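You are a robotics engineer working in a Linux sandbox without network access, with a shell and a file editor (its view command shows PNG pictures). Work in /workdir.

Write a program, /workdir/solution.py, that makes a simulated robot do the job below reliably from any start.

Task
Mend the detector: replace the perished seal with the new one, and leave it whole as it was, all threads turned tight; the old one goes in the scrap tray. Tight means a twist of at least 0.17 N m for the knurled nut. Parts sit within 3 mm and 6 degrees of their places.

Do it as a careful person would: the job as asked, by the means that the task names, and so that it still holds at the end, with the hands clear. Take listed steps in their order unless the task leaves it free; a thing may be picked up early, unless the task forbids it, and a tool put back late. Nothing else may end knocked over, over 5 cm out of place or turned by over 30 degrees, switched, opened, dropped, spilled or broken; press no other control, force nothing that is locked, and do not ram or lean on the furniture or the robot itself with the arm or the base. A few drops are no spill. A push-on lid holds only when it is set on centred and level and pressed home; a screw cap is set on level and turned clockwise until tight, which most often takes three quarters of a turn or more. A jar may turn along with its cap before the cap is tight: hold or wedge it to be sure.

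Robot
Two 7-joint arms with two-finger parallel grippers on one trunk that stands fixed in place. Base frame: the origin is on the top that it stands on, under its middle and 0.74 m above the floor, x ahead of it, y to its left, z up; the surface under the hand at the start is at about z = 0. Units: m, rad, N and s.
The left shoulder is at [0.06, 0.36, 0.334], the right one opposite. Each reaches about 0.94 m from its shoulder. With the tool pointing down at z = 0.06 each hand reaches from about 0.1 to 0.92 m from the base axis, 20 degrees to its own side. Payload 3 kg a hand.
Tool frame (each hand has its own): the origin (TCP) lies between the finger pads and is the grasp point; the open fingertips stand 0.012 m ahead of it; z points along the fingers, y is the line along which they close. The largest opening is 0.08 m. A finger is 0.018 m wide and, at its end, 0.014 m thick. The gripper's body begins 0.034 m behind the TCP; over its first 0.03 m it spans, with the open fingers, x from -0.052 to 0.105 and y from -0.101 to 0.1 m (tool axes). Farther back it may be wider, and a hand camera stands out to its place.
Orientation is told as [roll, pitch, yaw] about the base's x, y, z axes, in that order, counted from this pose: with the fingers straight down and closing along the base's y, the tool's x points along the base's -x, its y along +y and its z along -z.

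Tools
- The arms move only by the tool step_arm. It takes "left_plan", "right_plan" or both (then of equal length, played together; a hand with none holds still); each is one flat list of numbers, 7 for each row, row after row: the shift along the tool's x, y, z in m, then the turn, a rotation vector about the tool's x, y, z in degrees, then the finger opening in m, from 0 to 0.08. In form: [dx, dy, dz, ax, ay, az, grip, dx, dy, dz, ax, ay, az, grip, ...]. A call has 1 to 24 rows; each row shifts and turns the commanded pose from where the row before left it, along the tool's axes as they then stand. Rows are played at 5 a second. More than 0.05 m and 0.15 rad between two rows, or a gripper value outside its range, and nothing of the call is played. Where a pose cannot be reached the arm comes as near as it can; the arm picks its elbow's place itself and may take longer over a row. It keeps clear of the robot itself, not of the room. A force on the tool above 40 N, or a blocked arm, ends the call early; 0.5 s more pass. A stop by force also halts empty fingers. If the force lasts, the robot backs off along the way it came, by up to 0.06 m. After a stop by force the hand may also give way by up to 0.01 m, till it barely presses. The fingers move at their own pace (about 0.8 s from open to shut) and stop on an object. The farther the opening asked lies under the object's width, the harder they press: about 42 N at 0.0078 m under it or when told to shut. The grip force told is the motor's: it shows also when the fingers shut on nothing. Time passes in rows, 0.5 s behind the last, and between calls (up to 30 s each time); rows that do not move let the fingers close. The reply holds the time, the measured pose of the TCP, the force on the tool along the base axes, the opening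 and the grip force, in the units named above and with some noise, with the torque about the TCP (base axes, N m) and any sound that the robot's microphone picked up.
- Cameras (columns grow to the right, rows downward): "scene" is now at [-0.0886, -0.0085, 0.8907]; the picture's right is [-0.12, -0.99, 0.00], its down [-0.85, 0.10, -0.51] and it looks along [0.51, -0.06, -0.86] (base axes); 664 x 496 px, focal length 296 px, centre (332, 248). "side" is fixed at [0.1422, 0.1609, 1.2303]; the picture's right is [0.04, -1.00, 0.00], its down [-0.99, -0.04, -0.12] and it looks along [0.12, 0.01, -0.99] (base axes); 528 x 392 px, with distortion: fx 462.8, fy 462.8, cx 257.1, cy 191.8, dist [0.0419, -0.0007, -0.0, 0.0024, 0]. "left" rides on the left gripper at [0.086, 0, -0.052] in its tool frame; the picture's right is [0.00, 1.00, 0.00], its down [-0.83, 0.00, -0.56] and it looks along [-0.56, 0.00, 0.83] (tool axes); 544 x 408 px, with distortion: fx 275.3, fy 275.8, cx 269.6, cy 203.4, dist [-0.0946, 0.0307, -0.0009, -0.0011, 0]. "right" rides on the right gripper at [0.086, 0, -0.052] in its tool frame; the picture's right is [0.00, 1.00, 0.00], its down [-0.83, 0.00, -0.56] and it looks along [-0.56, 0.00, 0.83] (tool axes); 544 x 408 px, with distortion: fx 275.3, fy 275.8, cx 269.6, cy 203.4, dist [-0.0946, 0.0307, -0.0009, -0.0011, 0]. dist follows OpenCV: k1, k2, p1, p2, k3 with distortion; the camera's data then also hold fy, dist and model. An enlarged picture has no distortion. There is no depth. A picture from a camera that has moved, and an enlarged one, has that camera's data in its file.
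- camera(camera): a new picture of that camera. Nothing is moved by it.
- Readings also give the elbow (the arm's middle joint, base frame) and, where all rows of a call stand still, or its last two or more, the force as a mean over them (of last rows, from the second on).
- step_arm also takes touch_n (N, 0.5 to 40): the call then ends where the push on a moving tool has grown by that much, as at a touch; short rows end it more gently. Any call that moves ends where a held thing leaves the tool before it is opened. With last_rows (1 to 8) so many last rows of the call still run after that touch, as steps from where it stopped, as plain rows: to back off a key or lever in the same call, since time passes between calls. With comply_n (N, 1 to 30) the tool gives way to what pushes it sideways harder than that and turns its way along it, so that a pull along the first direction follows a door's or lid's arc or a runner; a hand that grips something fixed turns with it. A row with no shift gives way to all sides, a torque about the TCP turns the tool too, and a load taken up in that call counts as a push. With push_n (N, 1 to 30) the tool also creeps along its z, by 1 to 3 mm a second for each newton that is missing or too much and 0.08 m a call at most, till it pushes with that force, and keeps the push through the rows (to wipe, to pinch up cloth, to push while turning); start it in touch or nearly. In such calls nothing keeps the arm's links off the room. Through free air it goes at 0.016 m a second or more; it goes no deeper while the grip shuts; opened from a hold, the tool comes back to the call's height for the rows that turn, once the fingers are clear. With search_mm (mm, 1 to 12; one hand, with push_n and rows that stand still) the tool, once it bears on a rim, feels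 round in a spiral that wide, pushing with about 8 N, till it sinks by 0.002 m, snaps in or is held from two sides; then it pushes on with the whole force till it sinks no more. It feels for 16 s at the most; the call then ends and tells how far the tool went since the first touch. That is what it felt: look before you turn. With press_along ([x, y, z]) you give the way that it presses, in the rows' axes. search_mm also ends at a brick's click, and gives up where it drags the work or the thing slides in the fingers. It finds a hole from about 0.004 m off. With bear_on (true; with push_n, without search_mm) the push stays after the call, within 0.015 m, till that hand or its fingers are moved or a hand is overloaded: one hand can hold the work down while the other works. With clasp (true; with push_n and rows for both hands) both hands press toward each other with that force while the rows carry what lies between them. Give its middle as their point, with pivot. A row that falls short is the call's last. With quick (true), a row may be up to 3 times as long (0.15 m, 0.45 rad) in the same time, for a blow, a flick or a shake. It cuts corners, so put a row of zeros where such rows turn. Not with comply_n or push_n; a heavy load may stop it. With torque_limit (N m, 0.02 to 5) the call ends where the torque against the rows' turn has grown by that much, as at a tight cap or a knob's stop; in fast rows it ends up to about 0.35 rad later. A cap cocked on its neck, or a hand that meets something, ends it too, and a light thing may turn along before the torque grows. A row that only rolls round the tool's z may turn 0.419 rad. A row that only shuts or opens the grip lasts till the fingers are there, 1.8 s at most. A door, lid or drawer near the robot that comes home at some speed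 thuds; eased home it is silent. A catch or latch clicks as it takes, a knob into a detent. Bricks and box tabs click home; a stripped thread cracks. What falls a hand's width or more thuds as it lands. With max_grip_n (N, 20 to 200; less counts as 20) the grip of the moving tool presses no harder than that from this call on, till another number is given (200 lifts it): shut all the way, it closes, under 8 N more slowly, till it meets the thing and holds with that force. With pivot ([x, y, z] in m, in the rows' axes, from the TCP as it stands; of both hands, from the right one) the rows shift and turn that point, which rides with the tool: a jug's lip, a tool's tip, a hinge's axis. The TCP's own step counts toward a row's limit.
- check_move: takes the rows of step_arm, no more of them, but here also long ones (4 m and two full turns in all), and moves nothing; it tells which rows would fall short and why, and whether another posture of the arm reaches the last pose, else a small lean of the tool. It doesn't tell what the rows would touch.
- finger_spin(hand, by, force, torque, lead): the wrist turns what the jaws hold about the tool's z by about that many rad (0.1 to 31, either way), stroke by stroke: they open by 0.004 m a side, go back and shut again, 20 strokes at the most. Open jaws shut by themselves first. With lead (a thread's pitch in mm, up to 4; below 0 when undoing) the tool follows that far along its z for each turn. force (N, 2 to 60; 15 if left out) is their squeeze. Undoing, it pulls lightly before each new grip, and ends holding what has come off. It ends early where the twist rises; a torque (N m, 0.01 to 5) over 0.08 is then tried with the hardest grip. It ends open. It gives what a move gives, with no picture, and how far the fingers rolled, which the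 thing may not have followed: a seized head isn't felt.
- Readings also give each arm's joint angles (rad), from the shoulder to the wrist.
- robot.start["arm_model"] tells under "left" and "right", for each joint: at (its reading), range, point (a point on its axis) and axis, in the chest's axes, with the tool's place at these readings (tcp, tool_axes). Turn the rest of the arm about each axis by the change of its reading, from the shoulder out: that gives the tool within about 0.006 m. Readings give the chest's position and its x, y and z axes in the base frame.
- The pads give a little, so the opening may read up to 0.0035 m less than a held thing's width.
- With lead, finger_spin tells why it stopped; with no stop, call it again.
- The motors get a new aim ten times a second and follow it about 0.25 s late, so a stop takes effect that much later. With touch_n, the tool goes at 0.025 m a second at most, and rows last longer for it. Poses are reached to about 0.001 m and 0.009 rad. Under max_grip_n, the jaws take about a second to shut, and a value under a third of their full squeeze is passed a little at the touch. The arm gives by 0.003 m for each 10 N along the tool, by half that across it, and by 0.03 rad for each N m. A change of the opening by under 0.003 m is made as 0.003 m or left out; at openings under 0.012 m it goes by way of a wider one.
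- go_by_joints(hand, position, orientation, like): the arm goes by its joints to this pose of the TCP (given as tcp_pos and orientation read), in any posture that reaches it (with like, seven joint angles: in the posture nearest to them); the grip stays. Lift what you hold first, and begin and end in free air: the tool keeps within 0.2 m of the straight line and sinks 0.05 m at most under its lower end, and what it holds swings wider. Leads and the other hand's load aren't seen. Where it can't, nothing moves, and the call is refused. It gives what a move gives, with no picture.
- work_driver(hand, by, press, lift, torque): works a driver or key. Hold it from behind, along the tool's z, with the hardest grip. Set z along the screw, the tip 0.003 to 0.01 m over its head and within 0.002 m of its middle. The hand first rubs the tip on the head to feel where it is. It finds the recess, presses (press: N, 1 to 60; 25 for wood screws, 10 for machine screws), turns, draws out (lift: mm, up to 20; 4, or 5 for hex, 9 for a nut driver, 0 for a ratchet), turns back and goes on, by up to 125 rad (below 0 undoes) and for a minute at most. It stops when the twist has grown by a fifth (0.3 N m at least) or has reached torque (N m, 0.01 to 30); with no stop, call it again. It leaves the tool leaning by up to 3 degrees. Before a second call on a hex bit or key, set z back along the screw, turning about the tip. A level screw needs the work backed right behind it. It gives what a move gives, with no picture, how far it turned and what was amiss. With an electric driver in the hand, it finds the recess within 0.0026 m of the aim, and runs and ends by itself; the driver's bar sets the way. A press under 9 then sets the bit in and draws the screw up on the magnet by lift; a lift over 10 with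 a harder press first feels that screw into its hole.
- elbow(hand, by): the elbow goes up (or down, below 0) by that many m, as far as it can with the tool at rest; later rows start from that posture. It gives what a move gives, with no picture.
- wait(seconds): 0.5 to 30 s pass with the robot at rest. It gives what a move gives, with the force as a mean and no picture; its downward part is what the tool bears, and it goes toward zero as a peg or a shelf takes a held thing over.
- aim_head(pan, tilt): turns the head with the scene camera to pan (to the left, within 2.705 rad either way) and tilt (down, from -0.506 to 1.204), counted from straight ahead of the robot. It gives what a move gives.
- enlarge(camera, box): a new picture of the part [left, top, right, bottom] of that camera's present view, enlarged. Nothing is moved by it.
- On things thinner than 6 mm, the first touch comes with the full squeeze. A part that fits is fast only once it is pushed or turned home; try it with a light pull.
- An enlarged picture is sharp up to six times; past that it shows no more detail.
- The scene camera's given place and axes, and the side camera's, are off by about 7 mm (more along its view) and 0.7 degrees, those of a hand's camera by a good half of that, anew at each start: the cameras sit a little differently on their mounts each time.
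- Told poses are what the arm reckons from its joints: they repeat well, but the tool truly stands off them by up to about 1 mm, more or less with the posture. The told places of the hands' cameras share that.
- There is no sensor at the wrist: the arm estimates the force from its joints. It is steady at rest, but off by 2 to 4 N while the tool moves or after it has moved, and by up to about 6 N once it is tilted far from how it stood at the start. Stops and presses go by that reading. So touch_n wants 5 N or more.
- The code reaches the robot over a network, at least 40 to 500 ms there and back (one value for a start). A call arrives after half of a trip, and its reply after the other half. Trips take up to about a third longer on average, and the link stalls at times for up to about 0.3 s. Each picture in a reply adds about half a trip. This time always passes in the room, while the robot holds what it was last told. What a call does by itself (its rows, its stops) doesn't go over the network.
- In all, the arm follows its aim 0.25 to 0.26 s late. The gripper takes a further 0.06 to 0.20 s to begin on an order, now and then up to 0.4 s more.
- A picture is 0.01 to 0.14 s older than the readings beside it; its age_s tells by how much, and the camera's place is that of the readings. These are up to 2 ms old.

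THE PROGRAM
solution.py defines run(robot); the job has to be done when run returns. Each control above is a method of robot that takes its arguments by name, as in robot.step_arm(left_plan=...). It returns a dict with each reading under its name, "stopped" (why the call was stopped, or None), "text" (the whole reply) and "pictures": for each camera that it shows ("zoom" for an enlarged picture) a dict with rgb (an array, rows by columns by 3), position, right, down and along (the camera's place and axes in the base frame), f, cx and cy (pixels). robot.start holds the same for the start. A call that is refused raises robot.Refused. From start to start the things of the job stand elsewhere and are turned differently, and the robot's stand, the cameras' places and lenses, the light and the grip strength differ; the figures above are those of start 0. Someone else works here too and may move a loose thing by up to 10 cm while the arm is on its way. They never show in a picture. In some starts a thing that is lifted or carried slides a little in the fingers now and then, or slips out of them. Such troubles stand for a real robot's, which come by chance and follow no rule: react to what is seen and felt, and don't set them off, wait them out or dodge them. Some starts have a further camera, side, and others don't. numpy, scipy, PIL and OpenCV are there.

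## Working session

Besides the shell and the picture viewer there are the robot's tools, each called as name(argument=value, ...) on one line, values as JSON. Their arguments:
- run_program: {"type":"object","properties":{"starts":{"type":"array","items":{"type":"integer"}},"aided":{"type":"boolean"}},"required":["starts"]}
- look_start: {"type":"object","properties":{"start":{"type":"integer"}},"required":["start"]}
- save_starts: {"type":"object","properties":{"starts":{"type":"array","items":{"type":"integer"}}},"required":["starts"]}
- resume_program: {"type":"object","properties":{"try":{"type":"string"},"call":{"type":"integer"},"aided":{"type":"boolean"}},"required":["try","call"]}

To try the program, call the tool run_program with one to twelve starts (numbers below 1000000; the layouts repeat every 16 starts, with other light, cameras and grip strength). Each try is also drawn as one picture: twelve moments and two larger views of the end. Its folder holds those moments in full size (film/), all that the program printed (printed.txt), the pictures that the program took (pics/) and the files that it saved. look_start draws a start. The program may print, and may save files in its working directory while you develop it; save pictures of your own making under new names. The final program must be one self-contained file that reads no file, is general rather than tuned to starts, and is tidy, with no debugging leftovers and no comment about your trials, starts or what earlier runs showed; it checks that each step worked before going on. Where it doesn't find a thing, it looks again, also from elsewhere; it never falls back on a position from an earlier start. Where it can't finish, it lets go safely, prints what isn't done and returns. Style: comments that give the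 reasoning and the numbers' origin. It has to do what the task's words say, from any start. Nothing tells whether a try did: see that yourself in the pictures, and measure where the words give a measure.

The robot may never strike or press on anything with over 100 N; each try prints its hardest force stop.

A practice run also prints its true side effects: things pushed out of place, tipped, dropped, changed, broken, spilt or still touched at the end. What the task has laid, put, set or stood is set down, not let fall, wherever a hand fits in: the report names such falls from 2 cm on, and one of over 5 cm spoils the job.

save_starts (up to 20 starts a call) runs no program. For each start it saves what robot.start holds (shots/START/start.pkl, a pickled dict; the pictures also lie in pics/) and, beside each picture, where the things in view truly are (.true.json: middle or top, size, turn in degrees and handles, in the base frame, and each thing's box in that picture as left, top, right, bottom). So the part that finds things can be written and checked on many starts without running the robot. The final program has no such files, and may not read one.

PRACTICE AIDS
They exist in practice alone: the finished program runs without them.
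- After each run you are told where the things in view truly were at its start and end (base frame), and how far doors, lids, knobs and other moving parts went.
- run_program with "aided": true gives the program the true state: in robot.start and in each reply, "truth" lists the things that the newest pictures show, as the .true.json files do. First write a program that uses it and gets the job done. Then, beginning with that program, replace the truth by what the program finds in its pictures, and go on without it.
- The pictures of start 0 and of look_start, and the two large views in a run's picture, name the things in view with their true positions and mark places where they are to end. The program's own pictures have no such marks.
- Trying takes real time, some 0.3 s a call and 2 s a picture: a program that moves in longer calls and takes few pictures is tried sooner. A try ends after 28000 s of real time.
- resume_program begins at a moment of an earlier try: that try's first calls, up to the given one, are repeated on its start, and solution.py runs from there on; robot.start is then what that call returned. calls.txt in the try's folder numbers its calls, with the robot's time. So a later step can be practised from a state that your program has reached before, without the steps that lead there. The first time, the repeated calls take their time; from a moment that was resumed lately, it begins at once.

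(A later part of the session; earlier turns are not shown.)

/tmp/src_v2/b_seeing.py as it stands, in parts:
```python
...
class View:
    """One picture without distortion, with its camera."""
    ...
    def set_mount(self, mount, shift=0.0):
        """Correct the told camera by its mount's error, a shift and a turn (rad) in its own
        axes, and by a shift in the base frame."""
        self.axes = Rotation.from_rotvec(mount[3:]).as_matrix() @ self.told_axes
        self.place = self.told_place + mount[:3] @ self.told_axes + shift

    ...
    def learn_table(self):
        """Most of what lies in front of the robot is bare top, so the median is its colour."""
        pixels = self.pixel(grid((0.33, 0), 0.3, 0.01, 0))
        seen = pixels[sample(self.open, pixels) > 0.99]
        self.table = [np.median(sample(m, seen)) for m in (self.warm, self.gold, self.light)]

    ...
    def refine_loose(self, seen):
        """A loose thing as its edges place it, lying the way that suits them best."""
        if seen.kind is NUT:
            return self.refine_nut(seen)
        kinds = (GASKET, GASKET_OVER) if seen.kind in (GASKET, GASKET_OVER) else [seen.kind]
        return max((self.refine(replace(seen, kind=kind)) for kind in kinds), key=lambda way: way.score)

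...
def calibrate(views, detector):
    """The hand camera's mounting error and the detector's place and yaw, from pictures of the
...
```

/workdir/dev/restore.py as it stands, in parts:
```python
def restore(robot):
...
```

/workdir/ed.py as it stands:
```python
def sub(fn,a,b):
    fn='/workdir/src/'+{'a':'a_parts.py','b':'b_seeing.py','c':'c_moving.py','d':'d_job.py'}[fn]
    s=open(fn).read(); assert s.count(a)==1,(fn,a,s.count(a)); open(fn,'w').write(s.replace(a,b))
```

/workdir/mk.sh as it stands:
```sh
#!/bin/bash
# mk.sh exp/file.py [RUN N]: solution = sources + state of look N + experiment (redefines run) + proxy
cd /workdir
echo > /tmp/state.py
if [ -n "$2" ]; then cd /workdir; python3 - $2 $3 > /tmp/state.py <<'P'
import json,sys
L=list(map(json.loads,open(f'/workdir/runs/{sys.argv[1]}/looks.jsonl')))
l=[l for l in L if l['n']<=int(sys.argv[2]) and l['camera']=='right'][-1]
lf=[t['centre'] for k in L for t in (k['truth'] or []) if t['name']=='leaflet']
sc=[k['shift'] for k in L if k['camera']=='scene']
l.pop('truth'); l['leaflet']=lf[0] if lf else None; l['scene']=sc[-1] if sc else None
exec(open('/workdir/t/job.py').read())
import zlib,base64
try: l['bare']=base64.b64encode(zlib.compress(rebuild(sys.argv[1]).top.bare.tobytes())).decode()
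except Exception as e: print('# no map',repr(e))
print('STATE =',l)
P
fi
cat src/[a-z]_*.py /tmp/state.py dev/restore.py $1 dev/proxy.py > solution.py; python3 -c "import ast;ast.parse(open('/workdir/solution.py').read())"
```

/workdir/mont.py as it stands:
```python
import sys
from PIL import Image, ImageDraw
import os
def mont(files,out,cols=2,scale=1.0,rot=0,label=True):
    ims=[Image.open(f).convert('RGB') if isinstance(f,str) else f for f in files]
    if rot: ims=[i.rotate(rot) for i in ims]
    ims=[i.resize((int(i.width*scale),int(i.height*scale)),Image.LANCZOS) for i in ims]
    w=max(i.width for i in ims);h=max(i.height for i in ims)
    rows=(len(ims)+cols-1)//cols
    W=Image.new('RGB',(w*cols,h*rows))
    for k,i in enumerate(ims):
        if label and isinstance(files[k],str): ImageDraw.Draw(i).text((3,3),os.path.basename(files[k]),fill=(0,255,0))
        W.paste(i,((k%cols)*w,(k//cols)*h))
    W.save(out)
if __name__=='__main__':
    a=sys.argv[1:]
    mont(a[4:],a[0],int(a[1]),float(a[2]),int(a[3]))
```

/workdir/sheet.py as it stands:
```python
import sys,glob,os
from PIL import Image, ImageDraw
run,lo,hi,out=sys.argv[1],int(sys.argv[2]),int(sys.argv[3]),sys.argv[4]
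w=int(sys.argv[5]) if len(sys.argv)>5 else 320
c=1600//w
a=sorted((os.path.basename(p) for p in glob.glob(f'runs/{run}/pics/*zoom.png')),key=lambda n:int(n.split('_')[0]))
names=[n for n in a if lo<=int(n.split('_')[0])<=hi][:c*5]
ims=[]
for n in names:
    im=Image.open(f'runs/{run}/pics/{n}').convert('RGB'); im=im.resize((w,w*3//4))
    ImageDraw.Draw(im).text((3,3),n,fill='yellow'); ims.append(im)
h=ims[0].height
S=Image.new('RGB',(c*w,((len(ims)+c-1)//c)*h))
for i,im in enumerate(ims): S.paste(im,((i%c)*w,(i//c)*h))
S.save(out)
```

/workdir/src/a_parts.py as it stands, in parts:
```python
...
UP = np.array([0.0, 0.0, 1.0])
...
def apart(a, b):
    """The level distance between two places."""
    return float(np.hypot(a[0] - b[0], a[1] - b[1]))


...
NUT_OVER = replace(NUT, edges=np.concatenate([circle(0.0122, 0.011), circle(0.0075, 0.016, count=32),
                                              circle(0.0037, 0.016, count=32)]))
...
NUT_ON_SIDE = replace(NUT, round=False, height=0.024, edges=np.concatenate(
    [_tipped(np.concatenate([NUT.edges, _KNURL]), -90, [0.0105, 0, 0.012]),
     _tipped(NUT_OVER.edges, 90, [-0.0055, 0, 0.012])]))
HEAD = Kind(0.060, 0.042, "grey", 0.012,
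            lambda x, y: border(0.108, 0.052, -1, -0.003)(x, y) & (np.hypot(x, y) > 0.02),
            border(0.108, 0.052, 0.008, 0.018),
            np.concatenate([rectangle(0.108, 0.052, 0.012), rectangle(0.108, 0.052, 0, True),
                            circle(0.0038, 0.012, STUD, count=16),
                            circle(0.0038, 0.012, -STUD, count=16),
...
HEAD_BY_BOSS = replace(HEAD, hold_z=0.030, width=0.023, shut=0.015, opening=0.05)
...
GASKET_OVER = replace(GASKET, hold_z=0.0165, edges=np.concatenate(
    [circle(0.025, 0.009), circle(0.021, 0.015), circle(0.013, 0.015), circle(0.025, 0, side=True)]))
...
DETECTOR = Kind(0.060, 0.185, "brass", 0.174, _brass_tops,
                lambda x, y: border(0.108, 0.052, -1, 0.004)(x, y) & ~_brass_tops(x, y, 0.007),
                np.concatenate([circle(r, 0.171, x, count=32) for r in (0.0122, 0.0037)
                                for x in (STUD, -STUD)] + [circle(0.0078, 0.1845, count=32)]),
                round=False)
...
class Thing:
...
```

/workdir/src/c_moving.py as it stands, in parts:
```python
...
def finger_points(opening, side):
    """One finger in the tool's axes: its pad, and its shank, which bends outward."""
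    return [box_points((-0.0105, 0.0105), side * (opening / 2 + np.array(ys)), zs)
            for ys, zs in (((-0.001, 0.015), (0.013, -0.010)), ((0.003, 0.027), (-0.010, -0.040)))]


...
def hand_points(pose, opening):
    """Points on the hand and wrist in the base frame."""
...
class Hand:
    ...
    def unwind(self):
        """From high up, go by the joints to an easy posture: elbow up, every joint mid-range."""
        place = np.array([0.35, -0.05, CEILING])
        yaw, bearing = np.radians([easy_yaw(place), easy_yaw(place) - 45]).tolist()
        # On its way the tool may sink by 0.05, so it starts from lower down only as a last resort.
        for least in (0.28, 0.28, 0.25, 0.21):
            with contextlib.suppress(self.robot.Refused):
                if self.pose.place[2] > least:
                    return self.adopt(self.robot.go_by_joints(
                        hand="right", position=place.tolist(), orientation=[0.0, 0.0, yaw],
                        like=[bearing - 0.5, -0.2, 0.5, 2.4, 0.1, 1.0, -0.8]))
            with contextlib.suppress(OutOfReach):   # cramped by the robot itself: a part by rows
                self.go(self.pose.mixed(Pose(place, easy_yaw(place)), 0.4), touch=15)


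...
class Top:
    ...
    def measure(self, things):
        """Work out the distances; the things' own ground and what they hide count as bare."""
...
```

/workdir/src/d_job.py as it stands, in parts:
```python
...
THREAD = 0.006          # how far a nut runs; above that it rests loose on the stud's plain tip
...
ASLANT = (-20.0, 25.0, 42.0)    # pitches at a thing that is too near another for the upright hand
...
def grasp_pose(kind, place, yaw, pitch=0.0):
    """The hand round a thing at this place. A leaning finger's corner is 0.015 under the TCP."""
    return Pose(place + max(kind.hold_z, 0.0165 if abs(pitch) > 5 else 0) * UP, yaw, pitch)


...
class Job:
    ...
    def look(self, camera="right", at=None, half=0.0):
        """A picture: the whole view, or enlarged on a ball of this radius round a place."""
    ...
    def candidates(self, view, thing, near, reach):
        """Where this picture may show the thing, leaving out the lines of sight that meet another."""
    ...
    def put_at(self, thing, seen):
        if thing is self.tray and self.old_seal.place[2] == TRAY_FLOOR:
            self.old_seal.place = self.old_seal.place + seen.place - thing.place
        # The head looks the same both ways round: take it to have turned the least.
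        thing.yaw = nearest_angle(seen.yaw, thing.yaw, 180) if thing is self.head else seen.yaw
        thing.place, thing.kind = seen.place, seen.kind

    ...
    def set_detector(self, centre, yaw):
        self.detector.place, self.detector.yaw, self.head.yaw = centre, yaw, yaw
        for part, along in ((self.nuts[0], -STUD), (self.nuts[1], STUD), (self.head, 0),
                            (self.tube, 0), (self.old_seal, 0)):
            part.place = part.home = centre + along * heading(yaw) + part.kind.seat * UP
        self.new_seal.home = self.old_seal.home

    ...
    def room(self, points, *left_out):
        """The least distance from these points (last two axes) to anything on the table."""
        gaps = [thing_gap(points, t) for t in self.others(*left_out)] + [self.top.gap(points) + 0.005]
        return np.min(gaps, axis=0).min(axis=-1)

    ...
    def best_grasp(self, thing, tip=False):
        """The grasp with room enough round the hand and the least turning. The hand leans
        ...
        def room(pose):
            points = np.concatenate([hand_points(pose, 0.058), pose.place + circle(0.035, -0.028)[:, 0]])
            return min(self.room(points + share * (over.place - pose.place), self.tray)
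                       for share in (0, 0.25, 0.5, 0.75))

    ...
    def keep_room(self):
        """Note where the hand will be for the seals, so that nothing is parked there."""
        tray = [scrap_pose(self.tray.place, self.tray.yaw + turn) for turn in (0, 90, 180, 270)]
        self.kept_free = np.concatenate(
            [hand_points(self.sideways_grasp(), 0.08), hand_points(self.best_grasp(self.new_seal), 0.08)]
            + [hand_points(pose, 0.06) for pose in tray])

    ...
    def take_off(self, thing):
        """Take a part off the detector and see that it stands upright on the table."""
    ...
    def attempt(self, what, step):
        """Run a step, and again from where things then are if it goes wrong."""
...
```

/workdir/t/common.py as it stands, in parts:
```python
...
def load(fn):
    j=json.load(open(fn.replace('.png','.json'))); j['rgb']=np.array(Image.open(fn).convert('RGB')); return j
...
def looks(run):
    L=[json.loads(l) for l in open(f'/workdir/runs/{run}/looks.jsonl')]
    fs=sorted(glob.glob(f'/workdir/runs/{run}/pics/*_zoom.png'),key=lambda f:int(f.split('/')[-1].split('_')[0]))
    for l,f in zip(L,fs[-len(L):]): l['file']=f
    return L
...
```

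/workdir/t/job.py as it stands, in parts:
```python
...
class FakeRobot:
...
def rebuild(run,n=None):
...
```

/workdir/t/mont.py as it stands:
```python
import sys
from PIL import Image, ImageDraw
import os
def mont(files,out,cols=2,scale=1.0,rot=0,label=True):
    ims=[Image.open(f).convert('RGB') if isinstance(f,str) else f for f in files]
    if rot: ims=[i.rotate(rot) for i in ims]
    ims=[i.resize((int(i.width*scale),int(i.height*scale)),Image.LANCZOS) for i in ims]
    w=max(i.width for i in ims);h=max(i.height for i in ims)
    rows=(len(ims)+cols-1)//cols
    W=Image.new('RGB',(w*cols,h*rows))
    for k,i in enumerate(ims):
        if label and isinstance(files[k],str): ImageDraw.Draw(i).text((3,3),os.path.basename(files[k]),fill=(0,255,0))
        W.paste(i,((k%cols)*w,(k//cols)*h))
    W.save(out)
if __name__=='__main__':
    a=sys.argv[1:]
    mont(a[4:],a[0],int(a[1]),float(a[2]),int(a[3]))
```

```bash
cd /workdir; head -5 t/common.py; cat > /tmp/a.py <<'P'
exec(open('/workdir/t/job.py').read())
job=rebuild('107_start105',245)
L=looks('107_start105'); l=[l for l in L if l['camera']=='right'][-1]
job.nuts[0].place=np.array([.285,.091,0]); job.nuts[1].place=np.array([.286,.016,0])
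for n in (293,300,306):
    v=View(load(f'/workdir/runs/106_start105/pics/{n}_zoom.png'),l['table']); v.set_mount(np.array(l['mount']),np.array(l['shift']))
    job.head.kind=HEAD
    g=job.candidates(v,job.head,np.array([.385,.015,0]),.4)
    g.sort(key=lambda c: apart(c.place,[.385,.015])-c.score)
    job.put_at(job.head,g[0])
    rooms=[round(float(job.room(hand_points(grasp_pose(HEAD,job.head.place,job.head.yaw,p),0.072),job.head)),4) for p in (0,*ASLANT)]
    p=job.best_grasp(job.head)
    print(n,g[0].place.round(4),g[0].yaw,rooms,'by boss' if job.head.kind is HEAD_BY_BOSS else 'plate',p)
P
python3 /tmp/a.py
```

```text
import sys,pickle,glob,json,time,numpy as np
from PIL import Image
for fn in sorted(glob.glob('/workdir/src/[a-z]_*.py')): exec(compile(open(fn).read(),fn,'exec'))
from mont import mont
np.set_printoptions(precision=2,suppress=True,linewidth=200)
293 [ 0.34 -0.02  0.  ] 67.5 [0.0, 0.0009, 0.0, 0.0002] by boss Pose(place=array([ 0.34, -0.02,  0.03]), yaw=np.float64(5.674226414669505), pitch=0, roll=0.0)
300 [ 0.34 -0.02  0.  ] 67.5 [0.0, 0.0, 0.0, 0.0] by boss Pose(place=array([ 0.34, -0.02,  0.03]), yaw=np.float64(111.07634482114901), pitch=0, roll=0.0)
306 [ 0.34 -0.02  0.  ] 67.5 [0.0017, 0.0015, 0.0021, 0.0009] plate Pose(place=array([ 0.34, -0.02,  0.01]), yaw=np.float64(67.5), pitch=0, roll=0.0)
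```

```bash
cd /workdir; ./final.sh; cp solution.py final_v3.py.bak; rm -rf /tmp/src_v3; cp -r src /tmp/src_v3; grep -n -E "note\(|truth|open\(|STATE|_Proxy" solution.py; tail -12 solution.py
```

```text
False 1847 lines
            hand.feel(hand.pose.at(HIGH), touch=15)


def run(robot):
    job = Job(robot)
    steps = job.steps()
    for index, (what, step) in enumerate(steps):
        if not job.attempt(what, step):
            job.give_up()
            print("Not done:", ", ".join(later for later, _ in steps[index:]))
            return
    print("Done: the new seal is in, the perished one in the scrap tray, and both nuts are tight.")
```

run_program(starts=[107,108,109,110,111,112,113,114,115,116,117,121])

```text
start 107: the program ran to its end; ended at 813 s after 390 calls; force stops 0; side effects: none; picture: runs/109_start107/film.png
truly, at the start (base frame, m): detector float middle [0.285, 0.19, 0.073], turned -90.0 degrees; seal middle [0.31, 0.002, 0.006], turned 46.0 degrees; sight tube middle [0.285, 0.19, 0.094], turned -90.0 degrees; vent head middle [0.285, 0.19, 0.164], turned -90.0 degrees; knurled nut middle [0.285, 0.231, 0.163], turned -90.0 degrees; knurled nut middle [0.285, 0.149, 0.163], turned -90.0 degrees; perished seal middle [0.285, 0.19, 0.048], turned -90.0 degrees; scrap tray top [0.302, -0.198, 0.004], turned -58.0 degrees; leaflet middle [0.5, 0.508, 0.133], turned -101.0 degrees
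truly, at the end (base frame, m): seal middle [0.285, 0.19, 0.048], turned 27.0 degrees; sight tube middle [0.285, 0.19, 0.094], turned -75.0 degrees; vent head middle [0.285, 0.189, 0.164], turned -90.0 degrees; knurled nut middle [0.285, 0.231, 0.163], turned 139.0 degrees; knurled nut middle [0.285, 0.149, 0.163], turned 7.0 degrees; perished seal middle [0.302, -0.198, 0.01], turned -104.0 degrees; scrap tray top [0.302, -0.198, 0.004], turned -58.0 degrees; leaflet middle [0.5, 0.508, 0.133], turned -101.0 degrees
Done: the new seal is in, the perished one in the scrap tray, and both nuts are tight.

start 108: the program ran to its end; ended at 841 s after 389 calls; force stops 0; side effects: none; picture: runs/109_start108/film.png
truly, at the start (base frame, m): detector float middle [0.335, 0.14, 0.073], turned -90.0 degrees; seal middle [0.255, -0.049, 0.006], turned 125.0 degrees; sight tube middle [0.335, 0.14, 0.094], turned -90.0 degrees; vent head middle [0.335, 0.14, 0.164], turned -90.0 degrees; knurled nut middle [0.335, 0.181, 0.163], turned -90.0 degrees; knurled nut middle [0.335, 0.099, 0.163], turned -90.0 degrees; perished seal middle [0.335, 0.14, 0.048], turned -90.0 degrees; scrap tray top [0.247, -0.201, 0.004], turned -54.0 degrees; leaflet middle [0.599, 0.376, 0.133], turned -95.0 degrees
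truly, at the end (base frame, m): detector float middle [0.335, 0.139, 0.073], turned -89.0 degrees; seal middle [0.335, 0.141, 0.048], turned 119.0 degrees; sight tube middle [0.335, 0.14, 0.094], turned -90.0 degrees; vent head middle [0.335, 0.14, 0.164], turned -90.0 degrees; knurled nut middle [0.335, 0.181, 0.163], turned -153.0 degrees; knurled nut middle [0.335, 0.099, 0.163], turned 37.0 degrees; perished seal middle [0.246, -0.2, 0.01], turned -99.0 degrees; scrap tray top [0.247, -0.201, 0.004], turned -54.0 degrees; leaflet middle [0.599, 0.376, 0.133], turned -95.0 degrees
Done: the new seal is in, the perished one in the scrap tray, and both nuts are tight.

start 109: the program ran to its end; ended at 379 s after 228 calls; force stops 1, the hardest at 43 N; side effects: none; picture: runs/109_start109/film.png
truly, at the start (base frame, m): seal middle [0.299, -0.038, 0.006], turned -156.0 degrees; sight tube middle [0.265, 0.074, 0.094], turned -135.0 degrees; vent head middle [0.265, 0.074, 0.164], turned -135.0 degrees; knurled nut middle [0.294, 0.103, 0.163], turned -135.0 degrees; knurled nut middle [0.236, 0.045, 0.163], turned -135.0 degrees; perished seal middle [0.265, 0.074, 0.048], turned -135.0 degrees; scrap tray top [0.138, -0.086, 0.004], turned -148.0 degrees; leaflet middle [0.614, 0.025, 0.133], turned -135.0 degrees
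truly, at the end (base frame, m): detector float middle [0.265, 0.074, 0.073], turned -135.0 degrees; seal middle [0.299, -0.038, 0.006], turned -156.0 degrees; sight tube middle [0.265, 0.074, 0.094], turned -135.0 degrees; top gasket middle [0.265, 0.074, 0.136], turned -135.0 degrees; vent head middle [0.265, 0.074, 0.164], turned -135.0 degrees; knurled nut middle [0.29, 0.091, 0.168], turned -12.0 degrees; knurled nut middle [0.39, 0.025, 0.008], turned 51.0 degrees; perished seal middle [0.265, 0.074, 0.048], turned -135.0 degrees; scrap tray top [0.138, -0.086, 0.004], turned -148.0 degrees; leaflet middle [0.614, 0.025, 0.133], turned -135.0 degrees; scrap tray middle [0.138, -0.086, 0.011], turned -148.0 degrees
second nut off: a part has slipped out of the fingers
second nut off: stopped in row 1 (right hand): the force on the tool passed its limit at 43 N (the readings are from after the stop); the commanded pose is now the measured one
second nut off: the knurled nut is out of reach
second nut off: the knurled nut is out of reach
second nut off: the knurled nut is out of reach
second nut off: the knurled nut is out of reach
second nut off: the knurled nut is out of reach
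second nut off: the knurled nut is out of reach
Not done: second nut off, vent head off, sight tube off, perished seal into the scrap tray, new seal on, sight tube on, vent head on, second nut on, first nut on, first nut snug, second nut snug, second nut tight, first nut tight, last look

start 110: the program ran to its end; ended at 738 s after 391 calls; force stops 0; side effects: none; picture: runs/109_start110/film.png
truly, at the start (base frame, m): seal middle [0.288, 0.078, 0.006], turned 22.0 degrees; sight tube middle [0.185, 0.19, 0.094], turned -90.0 degrees; vent head middle [0.185, 0.19, 0.164], turned -90.0 degrees; knurled nut middle [0.185, 0.231, 0.163], turned -90.0 degrees; knurled nut middle [0.185, 0.149, 0.163], turned -90.0 degrees; perished seal middle [0.185, 0.19, 0.048], turned -90.0 degrees; scrap tray top [0.161, -0.17, 0.004], turned -126.0 degrees; leaflet middle [0.448, 0.422, 0.133], turned -81.0 degrees
truly, at the end (base frame, m): seal middle [0.185, 0.19, 0.048], turned -20.0 degrees; sight tube middle [0.185, 0.19, 0.094], turned -89.0 degrees; vent head middle [0.185, 0.19, 0.164], turned -90.0 degrees; knurled nut middle [0.185, 0.231, 0.163], turned 120.0 degrees; knurled nut middle [0.185, 0.149, 0.163], turned 54.0 degrees; perished seal middle [0.163, -0.167, 0.01], turned 9.0 degrees; scrap tray top [0.161, -0.17, 0.004], turned -126.0 degrees; leaflet middle [0.448, 0.422, 0.133], turned -81.0 degrees; door lever middle [0.672, 1.062, 0.281], turned to -0.0 degrees (shut 0.0, open 40.0)
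truly, parts that move: door lever turns from 0 (shut) to 40 (open) degrees: -0 at the start, -0 to -0 on the way, -0 at the end
Done: the new seal is in, the perished one in the scrap tray, and both nuts are tight.

start 111: the program ran to its end; ended at 735 s after 380 calls; force stops 0; side effects: none; picture: runs/109_start111/film.png
truly, at the start (base frame, m): detector float middle [0.335, 0.14, 0.073], turned -90.0 degrees; seal middle [0.139, 0.008, 0.006], turned -134.0 degrees; sight tube middle [0.335, 0.14, 0.094], turned -90.0 degrees; vent head middle [0.335, 0.14, 0.164], turned -90.0 degrees; knurled nut middle [0.335, 0.181, 0.163], turned -90.0 degrees; knurled nut middle [0.335, 0.099, 0.163], turned -90.0 degrees; perished seal middle [0.335, 0.14, 0.048], turned -90.0 degrees; scrap tray top [0.291, -0.192, 0.004], turned -57.0 degrees; leaflet middle [0.507, 0.492, 0.133], turned -72.0 degrees; scrap tray middle [0.291, -0.192, 0.011], turned -57.0 degrees
truly, at the end (base frame, m): detector float middle [0.336, 0.139, 0.073], turned -90.0 degrees; seal middle [0.335, 0.14, 0.048], turned -131.0 degrees; sight tube middle [0.335, 0.14, 0.094], turned -90.0 degrees; vent head middle [0.335, 0.14, 0.164], turned -90.0 degrees; knurled nut middle [0.335, 0.181, 0.163], turned 47.0 degrees; knurled nut middle [0.335, 0.099, 0.163], turned 116.0 degrees; perished seal middle [0.294, -0.196, 0.01], turned -102.0 degrees; scrap tray top [0.291, -0.192, 0.004], turned -57.0 degrees; leaflet middle [0.507, 0.492, 0.133], turned -72.0 degrees
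Done: the new seal is in, the perished one in the scrap tray, and both nuts are tight.

start 112: the program ran to its end; ended at 812 s after 386 calls; force stops 0; side effects: none; picture: runs/109_start112/film.png
truly, at the start (base frame, m): detector float middle [0.335, 0.14, 0.073], turned -90.0 degrees; seal middle [0.379, -0.017, 0.006], turned -127.0 degrees; sight tube middle [0.335, 0.14, 0.094], turned -90.0 degrees; vent head middle [0.335, 0.14, 0.164], turned -90.0 degrees; knurled nut middle [0.335, 0.181, 0.163], turned -90.0 degrees; knurled nut middle [0.335, 0.099, 0.163], turned -90.0 degrees; perished seal middle [0.335, 0.14, 0.048], turned -90.0 degrees; scrap tray top [0.459, -0.23, 0.004], turned -122.0 degrees; leaflet middle [0.572, 0.515, 0.133], turned -81.0 degrees; scrap tray middle [0.459, -0.23, 0.011], turned -122.0 degrees
truly, at the end (base frame, m): detector float middle [0.336, 0.139, 0.073], turned -90.0 degrees; seal middle [0.335, 0.14, 0.048], turned -113.0 degrees; sight tube middle [0.336, 0.14, 0.094], turned -87.0 degrees; vent head middle [0.336, 0.14, 0.164], turned -90.0 degrees; knurled nut middle [0.335, 0.181, 0.163], turned 151.0 degrees; knurled nut middle [0.335, 0.099, 0.163], turned 23.0 degrees; perished seal middle [0.458, -0.231, 0.01], turned -77.0 degrees; scrap tray top [0.459, -0.23, 0.004], turned -122.0 degrees; leaflet middle [0.572, 0.515, 0.133], turned -81.0 degrees
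Done: the new seal is in, the perished one in the scrap tray, and both nuts are tight.

start 113: the program ran to its end; ended at 807 s after 389 calls; force stops 0; side effects: none; picture: runs/109_start113/film.png
truly, at the start (base frame, m): detector float middle [0.235, 0.14, 0.073], turned -90.0 degrees; seal middle [0.188, -0.008, 0.006], turned 86.0 degrees; sight tube middle [0.235, 0.14, 0.094], turned -90.0 degrees; vent head middle [0.235, 0.14, 0.164], turned -90.0 degrees; knurled nut middle [0.235, 0.181, 0.163], turned -90.0 degrees; knurled nut middle [0.235, 0.099, 0.163], turned -90.0 degrees; perished seal middle [0.235, 0.14, 0.048], turned -90.0 degrees; scrap tray top [0.252, -0.234, 0.004], turned -127.0 degrees; leaflet middle [0.501, 0.371, 0.133], turned -82.0 degrees
truly, at the end (base frame, m): detector float middle [0.235, 0.14, 0.073], turned -90.0 degrees; seal middle [0.235, 0.14, 0.048], turned 66.0 degrees; sight tube middle [0.235, 0.14, 0.094], turned -105.0 degrees; vent head middle [0.235, 0.14, 0.164], turned -90.0 degrees; knurled nut middle [0.235, 0.181, 0.163], turned 99.0 degrees; knurled nut middle [0.235, 0.099, 0.163], turned 78.0 degrees; perished seal middle [0.251, -0.236, 0.01], turned -82.0 degrees; scrap tray top [0.252, -0.234, 0.004], turned -127.0 degrees; leaflet middle [0.501, 0.371, 0.133], turned -82.0 degrees; door lever middle [0.722, 1.011, 0.281], turned to -0.0 degrees (shut 0.0, open 40.0)
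truly, parts that move: door lever turns from 0 (shut) to 40 (open) degrees: -0 at the start, -0 to -0 on the way, -0 at the end
Done: the new seal is in, the perished one in the scrap tray, and both nuts are tight.

start 114: the program ran to its end; ended at 791 s after 389 calls; force stops 0; side effects: none; picture: runs/109_start114/film.png
truly, at the start (base frame, m): detector float middle [0.185, 0.19, 0.073], turned -90.0 degrees; seal middle [0.247, 0.027, 0.006], turned -32.0 degrees; sight tube middle [0.185, 0.19, 0.094], turned -90.0 degrees; vent head middle [0.185, 0.19, 0.164], turned -90.0 degrees; knurled nut middle [0.185, 0.231, 0.163], turned -90.0 degrees; knurled nut middle [0.185, 0.149, 0.163], turned -90.0 degrees; perished seal middle [0.185, 0.19, 0.048], turned -90.0 degrees; scrap tray top [0.235, -0.208, 0.004], turned -103.0 degrees; leaflet middle [0.391, 0.514, 0.133], turned -89.0 degrees
truly, at the end (base frame, m): detector float middle [0.185, 0.19, 0.073], turned -90.0 degrees; seal middle [0.185, 0.19, 0.048], turned -56.0 degrees; sight tube middle [0.185, 0.19, 0.094], turned -79.0 degrees; vent head middle [0.185, 0.19, 0.164], turned -90.0 degrees; knurled nut middle [0.185, 0.231, 0.163], turned 134.0 degrees; knurled nut middle [0.185, 0.149, 0.163], turned -32.0 degrees; perished seal middle [0.235, -0.209, 0.01], turned -56.0 degrees; scrap tray top [0.235, -0.208, 0.004], turned -103.0 degrees; leaflet middle [0.391, 0.514, 0.133], turned -89.0 degrees
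Done: the new seal is in, the perished one in the scrap tray, and both nuts are tight.

start 115: the program ran to its end; ended at 803 s after 390 calls; force stops 0; side effects: none; picture: runs/109_start115/film.png
truly, at the start (base frame, m): detector float middle [0.335, 0.14, 0.073], turned -90.0 degrees; seal middle [0.186, -0.046, 0.006], turned -38.0 degrees; sight tube middle [0.335, 0.14, 0.094], turned -90.0 degrees; vent head middle [0.335, 0.14, 0.164], turned -90.0 degrees; knurled nut middle [0.335, 0.181, 0.163], turned -90.0 degrees; knurled nut middle [0.335, 0.099, 0.163], turned -90.0 degrees; perished seal middle [0.335, 0.14, 0.048], turned -90.0 degrees; scrap tray top [0.31, -0.226, 0.004], turned -92.0 degrees; leaflet middle [0.506, 0.461, 0.133], turned -102.0 degrees
truly, at the end (base frame, m): detector float middle [0.335, 0.14, 0.073], turned -90.0 degrees; seal middle [0.335, 0.14, 0.048], turned -54.0 degrees; sight tube middle [0.335, 0.14, 0.094], turned -90.0 degrees; vent head middle [0.336, 0.14, 0.164], turned -90.0 degrees; knurled nut middle [0.335, 0.181, 0.163], turned -165.0 degrees; knurled nut middle [0.335, 0.099, 0.163], turned 11.0 degrees; perished seal middle [0.309, -0.226, 0.01], turned -47.0 degrees; scrap tray top [0.31, -0.226, 0.004], turned -92.0 degrees; leaflet middle [0.506, 0.461, 0.133], turned -102.0 degrees
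Done: the new seal is in, the perished one in the scrap tray, and both nuts are tight.

start 116: the program ran to its end; ended at 870 s after 391 calls; force stops 0; side effects: none; picture: runs/109_start116/film.png
truly, at the start (base frame, m): detector float middle [0.335, 0.14, 0.073], turned -90.0 degrees; seal middle [0.223, -0.002, 0.006], turned 125.0 degrees; sight tube middle [0.335, 0.14, 0.094], turned -90.0 degrees; vent head middle [0.335, 0.14, 0.164], turned -90.0 degrees; knurled nut middle [0.335, 0.181, 0.163], turned -90.0 degrees; knurled nut middle [0.335, 0.099, 0.163], turned -90.0 degrees; perished seal middle [0.335, 0.14, 0.048], turned -90.0 degrees; scrap tray top [0.459, -0.103, 0.004], turned -64.0 degrees; leaflet middle [0.562, 0.325, 0.133], turned -74.0 degrees; scrap tray middle [0.459, -0.103, 0.011], turned -64.0 degrees
truly, at the end (base frame, m): detector float middle [0.335, 0.14, 0.073], turned -90.0 degrees; seal middle [0.335, 0.14, 0.048], turned 110.0 degrees; sight tube middle [0.335, 0.14, 0.094], turned -90.0 degrees; vent head middle [0.336, 0.14, 0.164], turned -90.0 degrees; knurled nut middle [0.335, 0.181, 0.163], turned 117.0 degrees; knurled nut middle [0.335, 0.099, 0.163], turned 35.0 degrees; perished seal middle [0.458, -0.103, 0.01], turned -108.0 degrees; scrap tray top [0.459, -0.103, 0.004], turned -64.0 degrees; leaflet middle [0.562, 0.325, 0.133], turned -74.0 degrees; scrap tray middle [0.459, -0.103, 0.011], turned -64.0 degrees
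Done: the new seal is in, the perished one in the scrap tray, and both nuts are tight.

start 117: the program ran to its end; ended at 716 s after 376 calls; force stops 0; side effects: none; picture: runs/109_start117/film.png
truly, at the start (base frame, m): detector float middle [0.335, 0.14, 0.073], turned -90.0 degrees; seal middle [0.201, 0.096, 0.006], turned -109.0 degrees; sight tube middle [0.335, 0.14, 0.094], turned -90.0 degrees; vent head middle [0.335, 0.14, 0.164], turned -90.0 degrees; knurled nut middle [0.335, 0.181, 0.163], turned -90.0 degrees; knurled nut middle [0.335, 0.099, 0.163], turned -90.0 degrees; perished seal middle [0.335, 0.14, 0.048], turned -90.0 degrees; scrap tray top [0.238, -0.081, 0.004], turned -129.0 degrees; leaflet middle [0.543, 0.429, 0.133], turned -90.0 degrees
truly, at the end (base frame, m): detector float middle [0.336, 0.139, 0.073], turned -90.0 degrees; seal middle [0.335, 0.14, 0.048], turned -101.0 degrees; sight tube middle [0.334, 0.139, 0.094], turned -75.0 degrees; vent head middle [0.335, 0.14, 0.164], turned -89.0 degrees; knurled nut middle [0.335, 0.181, 0.163], turned 28.0 degrees; knurled nut middle [0.335, 0.099, 0.163], turned 116.0 degrees; perished seal middle [0.238, -0.08, 0.01], turned -85.0 degrees; scrap tray top [0.238, -0.081, 0.004], turned -129.0 degrees; scrap tray middle [0.238, -0.081, 0.011], turned -129.0 degrees; leaflet middle [0.543, 0.429, 0.133], turned -90.0 degrees
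Done: the new seal is in, the perished one in the scrap tray, and both nuts are tight.

start 121: the program ran to its end; ended at 778 s after 384 calls; force stops 0; side effects: none; picture: runs/109_start121/film.png
truly, at the start (base frame, m): seal middle [0.167, -0.024, 0.006], turned -51.0 degrees; sight tube middle [0.135, 0.14, 0.094], turned -90.0 degrees; vent head middle [0.135, 0.14, 0.164], turned -90.0 degrees; knurled nut middle [0.135, 0.181, 0.163], turned -90.0 degrees; knurled nut middle [0.135, 0.099, 0.163], turned -90.0 degrees; perished seal middle [0.135, 0.14, 0.048], turned -90.0 degrees; scrap tray top [0.166, -0.179, 0.004], turned -68.0 degrees; leaflet middle [0.364, 0.443, 0.133], turned -107.0 degrees
truly, at the end (base frame, m): seal middle [0.135, 0.14, 0.048], turned -38.0 degrees; sight tube middle [0.135, 0.139, 0.094], turned -71.0 degrees; vent head middle [0.135, 0.14, 0.164], turned -90.0 degrees; knurled nut middle [0.135, 0.181, 0.163], turned 86.0 degrees; knurled nut middle [0.135, 0.099, 0.163], turned 115.0 degrees; perished seal middle [0.167, -0.178, 0.01], turned -21.0 degrees; scrap tray top [0.166, -0.179, 0.004], turned -68.0 degrees; leaflet middle [0.364, 0.443, 0.133], turned -107.0 degrees; scrap tray middle [0.166, -0.179, 0.011], turned -68.0 degrees
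Done: the new seal is in, the perished one in the scrap tray, and both nuts are tight.
```

```bash
cd /workdir; ls runs/109_start109/pics | grep png | tr '\n' ' '; sed -n '85,228p' runs/109_start109/calls.txt | awk '{printf "%s:%s:%s ", $1,$2,substr($4,1,2)}'; python3 sheet.py 109_start109 95 400 /tmp/s.png 320
```

```text
000_left.png 000_right.png 000_scene.png 000_side.png 002_zoom.png 003_zoom.png 007_zoom.png 008_zoom.png 011_zoom.png 012_zoom.png 015_zoom.png 017_zoom.png 019_zoom.png 022_zoom.png 024_zoom.png 025_zoom.png 094_zoom.png 102_zoom.png 154_zoom.png 158_zoom.png 160_zoom.png 161_zoom.png 164_zoom.png 167_zoom.png 173_zoom.png 177_zoom.png 179_zoom.png 180_zoom.png 183_zoom.png 186_zoom.png 192_zoom.png 196_zoom.png 198_zoom.png 199_zoom.png 202_zoom.png 205_zoom.png 211_zoom.png 215_zoom.png 217_zoom.png 218_zoom.png 221_zoom.png 224_zoom.png 230_zoom.png 234_zoom.png 236_zoom.png 237_zoom.png 240_zoom.png 243_zoom.png 249_zoom.png 253_zoom.png 255_zoom.png 256_zoom.png 259_zoom.png 262_zoom.png 85:164.0:st 86:165.6:st 87:167.6:st 88:168.7:st 89:171.9:st 90:178.5:st 91:185.1:st 92:192.2:st 93:198.8:st 94:205.6:st 95:212.6:st 96:218.8:st 97:225.6:st 98:232.1:st 99:235.5:st 100:236.3:st 101:239.5:st 102:241.6:st 103:243.4:st 104:245.1:st 105:246.3:st 106:247.1:st 107:248.5:st 108:250.0:go 109:251.9:st 110:253.4:st 111:254.4:st 112:255.8:st 113:257.8:st 114:259.4:st 115:260.4:st 116:261.7:st 117:265.8:st 118:267.2:st 119:270.9:go 120:272.7:st 121:274.2:st 122:274.3:en 123:274.5:ch 124:275.6:st 125:277.0:st 126:277.1:en 127:278.3:ai 128:278.4:en 129:278.6:en 130:278.9:ch 131:279.7:st 132:279.8:en 133:282.4:st 134:283.4:st 135:283.5:en 136:285.6:st 137:288.5:go 138:290.4:st 139:292.0:st 140:292.1:en 141:292.2:ch 142:293.4:st 143:294.8:st 144:294.9:en 145:296.1:ai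 146:296.2:en 147:296.3:en 148:296.6:ch 149:297.4:st 150:297.5:en 151:300.1:st 152:301.1:st 153:301.2:en 154:303.2:st 155:306.1:go 156:307.9:st 157:309.6:st 158:309.7:en 159:309.9:ch 160:311.1:st 161:312.5:st 162:312.6:en 163:313.8:ai 164:313.9:en 165:314.0:en 166:314.3:ch 167:315.1:st 168:315.2:en 169:317.8:st 170:318.8:st 171:318.9:en 172:320.9:st 173:323.8:go 174:325.6:st 175:327.2:st 176:327.3:en 177:327.4:ch 178:328.7:st 179:330.1:st 180:330.1:en 181:331.4:ai 182:331.4:en 183:331.6:en 184:331.9:ch 185:332.7:st 186:332.8:en 187:335.4:st 188:336.6:st 189:336.7:en 190:338.6:st 191:341.5:go 192:343.3:st 193:344.9:st 194:345.0:en 195:345.2:ch 196:346.3:st 197:347.7:st 198:347.8:en 199:349.0:ai 200:349.1:en 201:349.2:en 202:349.6:ch 203:350.4:st 204:350.5:en 205:353.1:st 206:354.1:st 207:354.2:en 208:356.1:st 209:359.1:go 210:360.8:st 211:362.4:st 212:362.5:en 213:362.6:ch 214:364.0:st 215:365.3:st 216:365.4:en 217:366.6:ai 218:366.7:en 219:366.9:en 220:367.2:ch 221:368.0:st 222:368.1:en 223:370.7:st 224:371.7:st 225:371.8:en 226:373.7:st 227:376.6:go 228:379.2:st 
```

View /tmp/s.png

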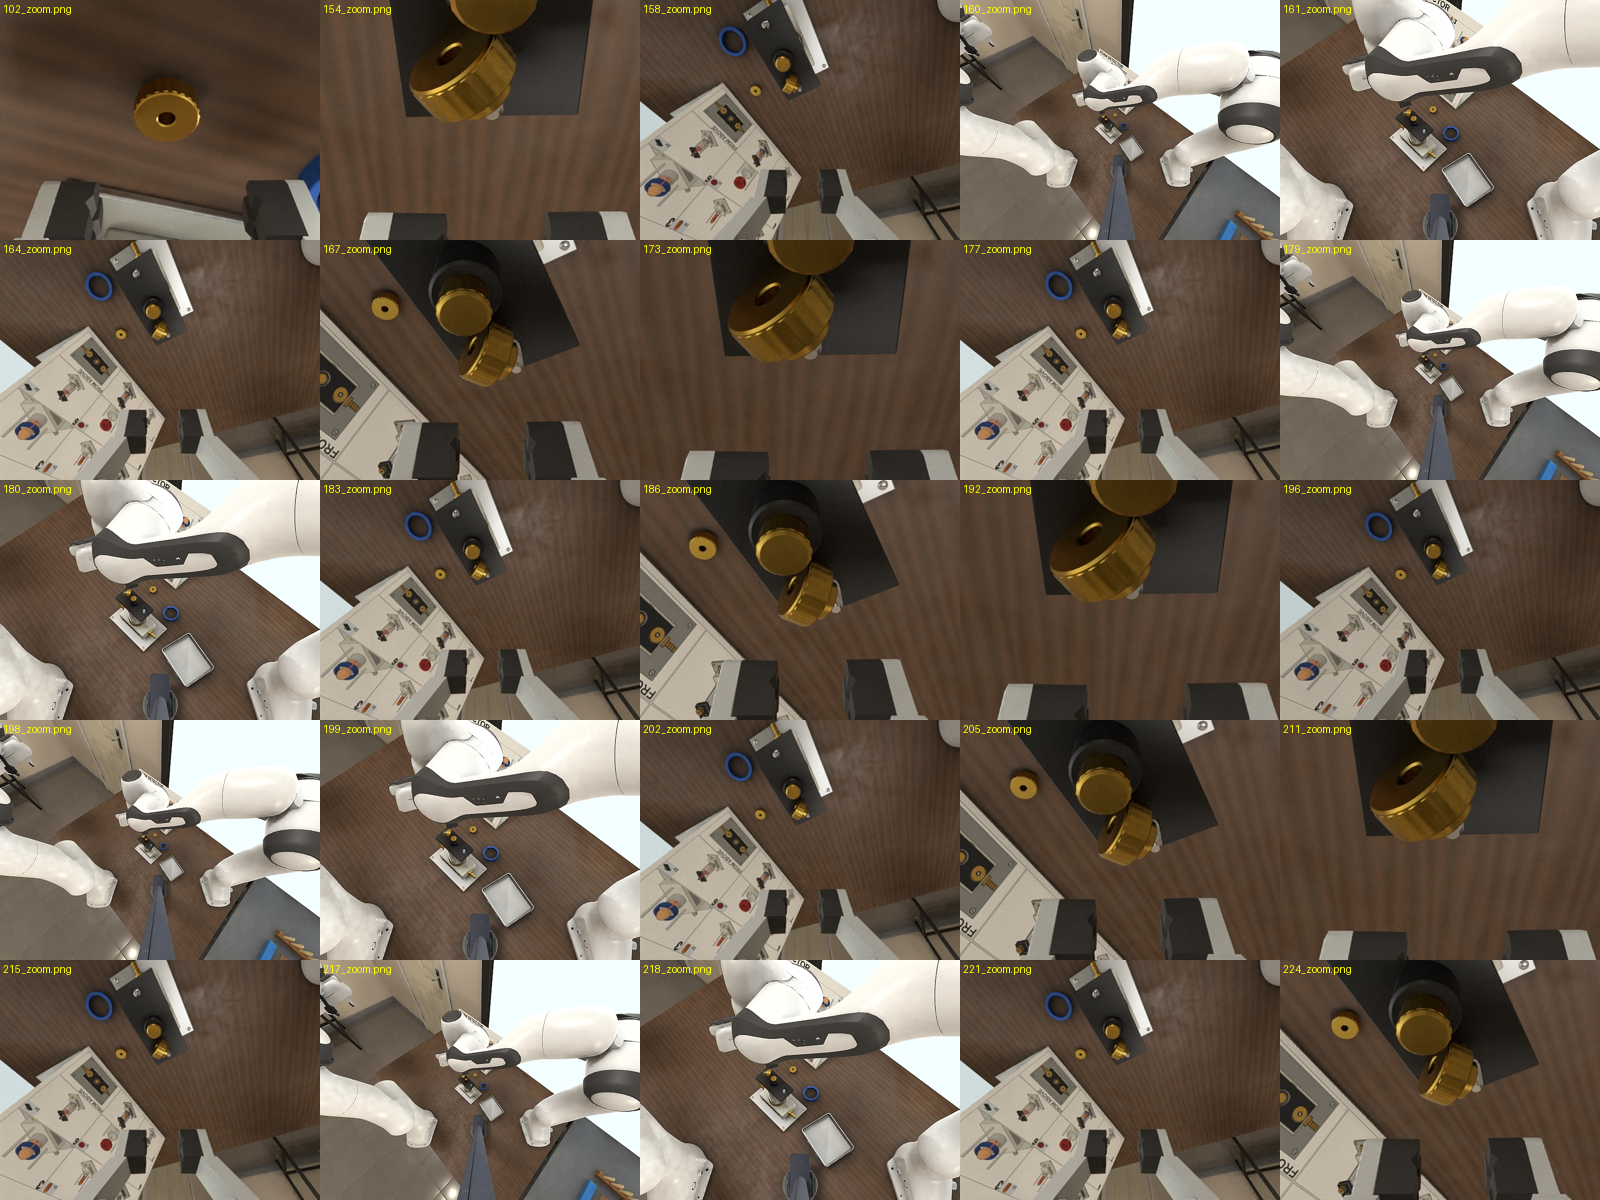

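```bash
cd /workdir; python3 - <<'P'
from ed import sub
sub('a','''FALLEN = (NUT_OVER, NUT_ON_SIDE, GASKET_OVER)
''','''FALLEN = (NUT_OVER, NUT_ON_SIDE, GASKET_OVER)
# With no room across its knurl, a nut on its side is taken from any side, 0.016 to 0.028 wide.
# It settles between the pads, so it is treated like a soft part.
NUT_ANYHOW = replace(NUT_ON_SIDE, round=True, soft=True, width=0.026, shut=0.012)
# Grasps that only serve to move a part to a free place, by the kinds that they stand in for.
MAKESHIFT = {HEAD: HEAD_BY_BOSS, NUT_ON_SIDE: NUT_ANYHOW}
''')
sub('d','''            if kind is not HEAD:
                raise
        thing.kind = HEAD_BY_BOSS       # something stands too near its plate
''','''            if tip or kind not in MAKESHIFT:
                raise
        thing.kind = MAKESHIFT[kind]
''')
sub('d','''thing.place[2] == 0 and thing.kind is not HEAD_BY_BOSS:''','''thing.place[2] == 0 and thing.kind not in MAKESHIFT.values():''')
P
cat > /tmp/a.py <<'P'
exec(open('/workdir/t/job.py').read())
np.set_printoptions(precision=4)
D='/workdir/runs/109_start109/pics/'
def hide(v,pic,width):
    ax=np.array([pic[k] for k in ('right','down','along')],float)
    A=(np.linalg.inv(np.array([[0, 1, 0], [-0.83, 0, -0.56], [-0.56, 0, 0.83]]))@ax).T
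    P=np.array(pic['position'])-A@np.array([0.086,0,-0.052])
    for piece in finger_points(width,1)+finger_points(width,-1): v.hide(piece@A.T+P)
def view(n,width=0.08,table=None):
    pic=load(D+f'{n:03d}_zoom.png'); v=View(pic,table); hide(v,pic,width); return v
w=view(11); w.learn_table(); T=w.table
rough=Thing('',DETECTOR,np.array([.265,.074,0]),45.)
mount,centre,yaw,mis=calibrate([view(n,0.08,T) for n in (12,15,17,19,22,24)],rough)
print(mount,centre,yaw,mis)
shift=np.array([.265,.074,0])-centre
job=Job(FakeRobot()); job.set_detector(np.array([.265,.074,0]),45.)
job.things=[job.detector,job.head,job.tube,job.old_seal,*job.nuts,job.new_seal,job.tray]
job.nuts[0].place=np.array([.39,.025,0]); job.new_seal.place=np.array([.299,-.038,0]); job.tray.place=np.array([.138,-.086,0]); job.tray.yaw=32.
job.top.bare[:]=True; job.top.bare[np.linalg.norm(job.top.points[...,:2]-[.614,.025],axis=-1)<0.14]=False; job.top.measure(job.things)
nut=job.nuts[1]
for n in (167,186,205,224):
    v=view(n,0.033,T); v.set_mount(mount,shift)
    f=[v.refine_loose(c) for c in job.candidates(v,nut,np.array([.29,.091,0]),.05)]
    b=max(f,key=lambda c:c.score); job.put_at(nut,b)
    side=b.kind is NUT_ON_SIDE
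    p=job.best_grasp(nut)
    print(n,b.place,b.yaw,round(b.score,2),side,nut.kind is NUT_ANYHOW,p)
nut.place=nut.home+THREAD*UP
S=dict(mount=mount.tolist(),shift=shift.tolist(),table=[float(t) for t in T],things=[[t.name,t.place.tolist(),float(t.yaw)] for t in job.things],leaflet=[.614,.025,0.13],held=None)
open('/workdir/exp/e29.py','w').write('STATE = '+repr(S)+'''


def run(robot):
    job=restore(robot); job.hold=None
    job.keep_room()
    print(job.attempt('second nut off',lambda: job.take_off(job.nuts[1])))
    job.look()
''')
P
python3 /tmp/a.py && ./mk.sh exp/e29.py
```

```text
[-0.0025  0.0027  0.0095 -0.009  -0.0004 -0.0047] [0.2637 0.0738 0.    ] 45.097884324408746 0.5128497242991727
167 [0.2902 0.0887 0.155 ] 78.79450982588281 0.84 True True Pose(place=array([0.2902, 0.0887, 0.1715]), yaw=np.float64(47.83545895582296), pitch=0, roll=0.0)
186 [0.29   0.0888 0.155 ] 78.71927021374495 0.82 True True Pose(place=array([0.29  , 0.0888, 0.1715]), yaw=np.float64(47.862333967113415), pitch=0, roll=0.0)
205 [0.2904 0.0888 0.155 ] 78.75492197197526 0.84 True True Pose(place=array([0.2904, 0.0888, 0.1715]), yaw=np.float64(47.82307446762562), pitch=0, roll=0.0)
224 [0.2903 0.0885 0.155 ] 78.86491648391005 0.82 True True Pose(place=array([0.2903, 0.0885, 0.1715]), yaw=np.float64(47.813235127960155), pitch=0, roll=0.0)
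```

resume_program(try="109_start109", call=108, aided=true)

```text
start 109: the program ran to its end; ended at 317 s after 61 calls; force stops 1, the hardest at 43 N; side effects: none; picture: runs/110_start109/film.png
truly, at the start (base frame, m): seal middle [0.299, -0.038, 0.006], turned -156.0 degrees; sight tube middle [0.265, 0.074, 0.094], turned -135.0 degrees; vent head middle [0.265, 0.074, 0.164], turned -135.0 degrees; knurled nut middle [0.294, 0.103, 0.163], turned -135.0 degrees; knurled nut middle [0.236, 0.045, 0.163], turned -135.0 degrees; perished seal middle [0.265, 0.074, 0.048], turned -135.0 degrees; scrap tray top [0.138, -0.086, 0.004], turned -148.0 degrees; leaflet middle [0.614, 0.025, 0.133], turned -135.0 degrees
truly, at the end (base frame, m): seal middle [0.299, -0.038, 0.006], turned -156.0 degrees; sight tube middle [0.265, 0.074, 0.094], turned -135.0 degrees; vent head middle [0.265, 0.074, 0.164], turned -134.0 degrees; knurled nut middle [0.382, -0.068, 0.008], turned -160.0 degrees; knurled nut middle [0.39, 0.025, 0.008], turned 51.0 degrees; perished seal middle [0.265, 0.074, 0.048], turned -135.0 degrees; scrap tray top [0.138, -0.086, 0.004], turned -148.0 degrees; leaflet middle [0.614, 0.025, 0.133], turned -135.0 degrees; scrap tray middle [0.138, -0.086, 0.011], turned -148.0 degrees
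second nut off: stopped in row 1 (right hand): the force on the tool passed its limit at 43 N (the readings are from after the stop); the commanded pose is now the measured one
True
```

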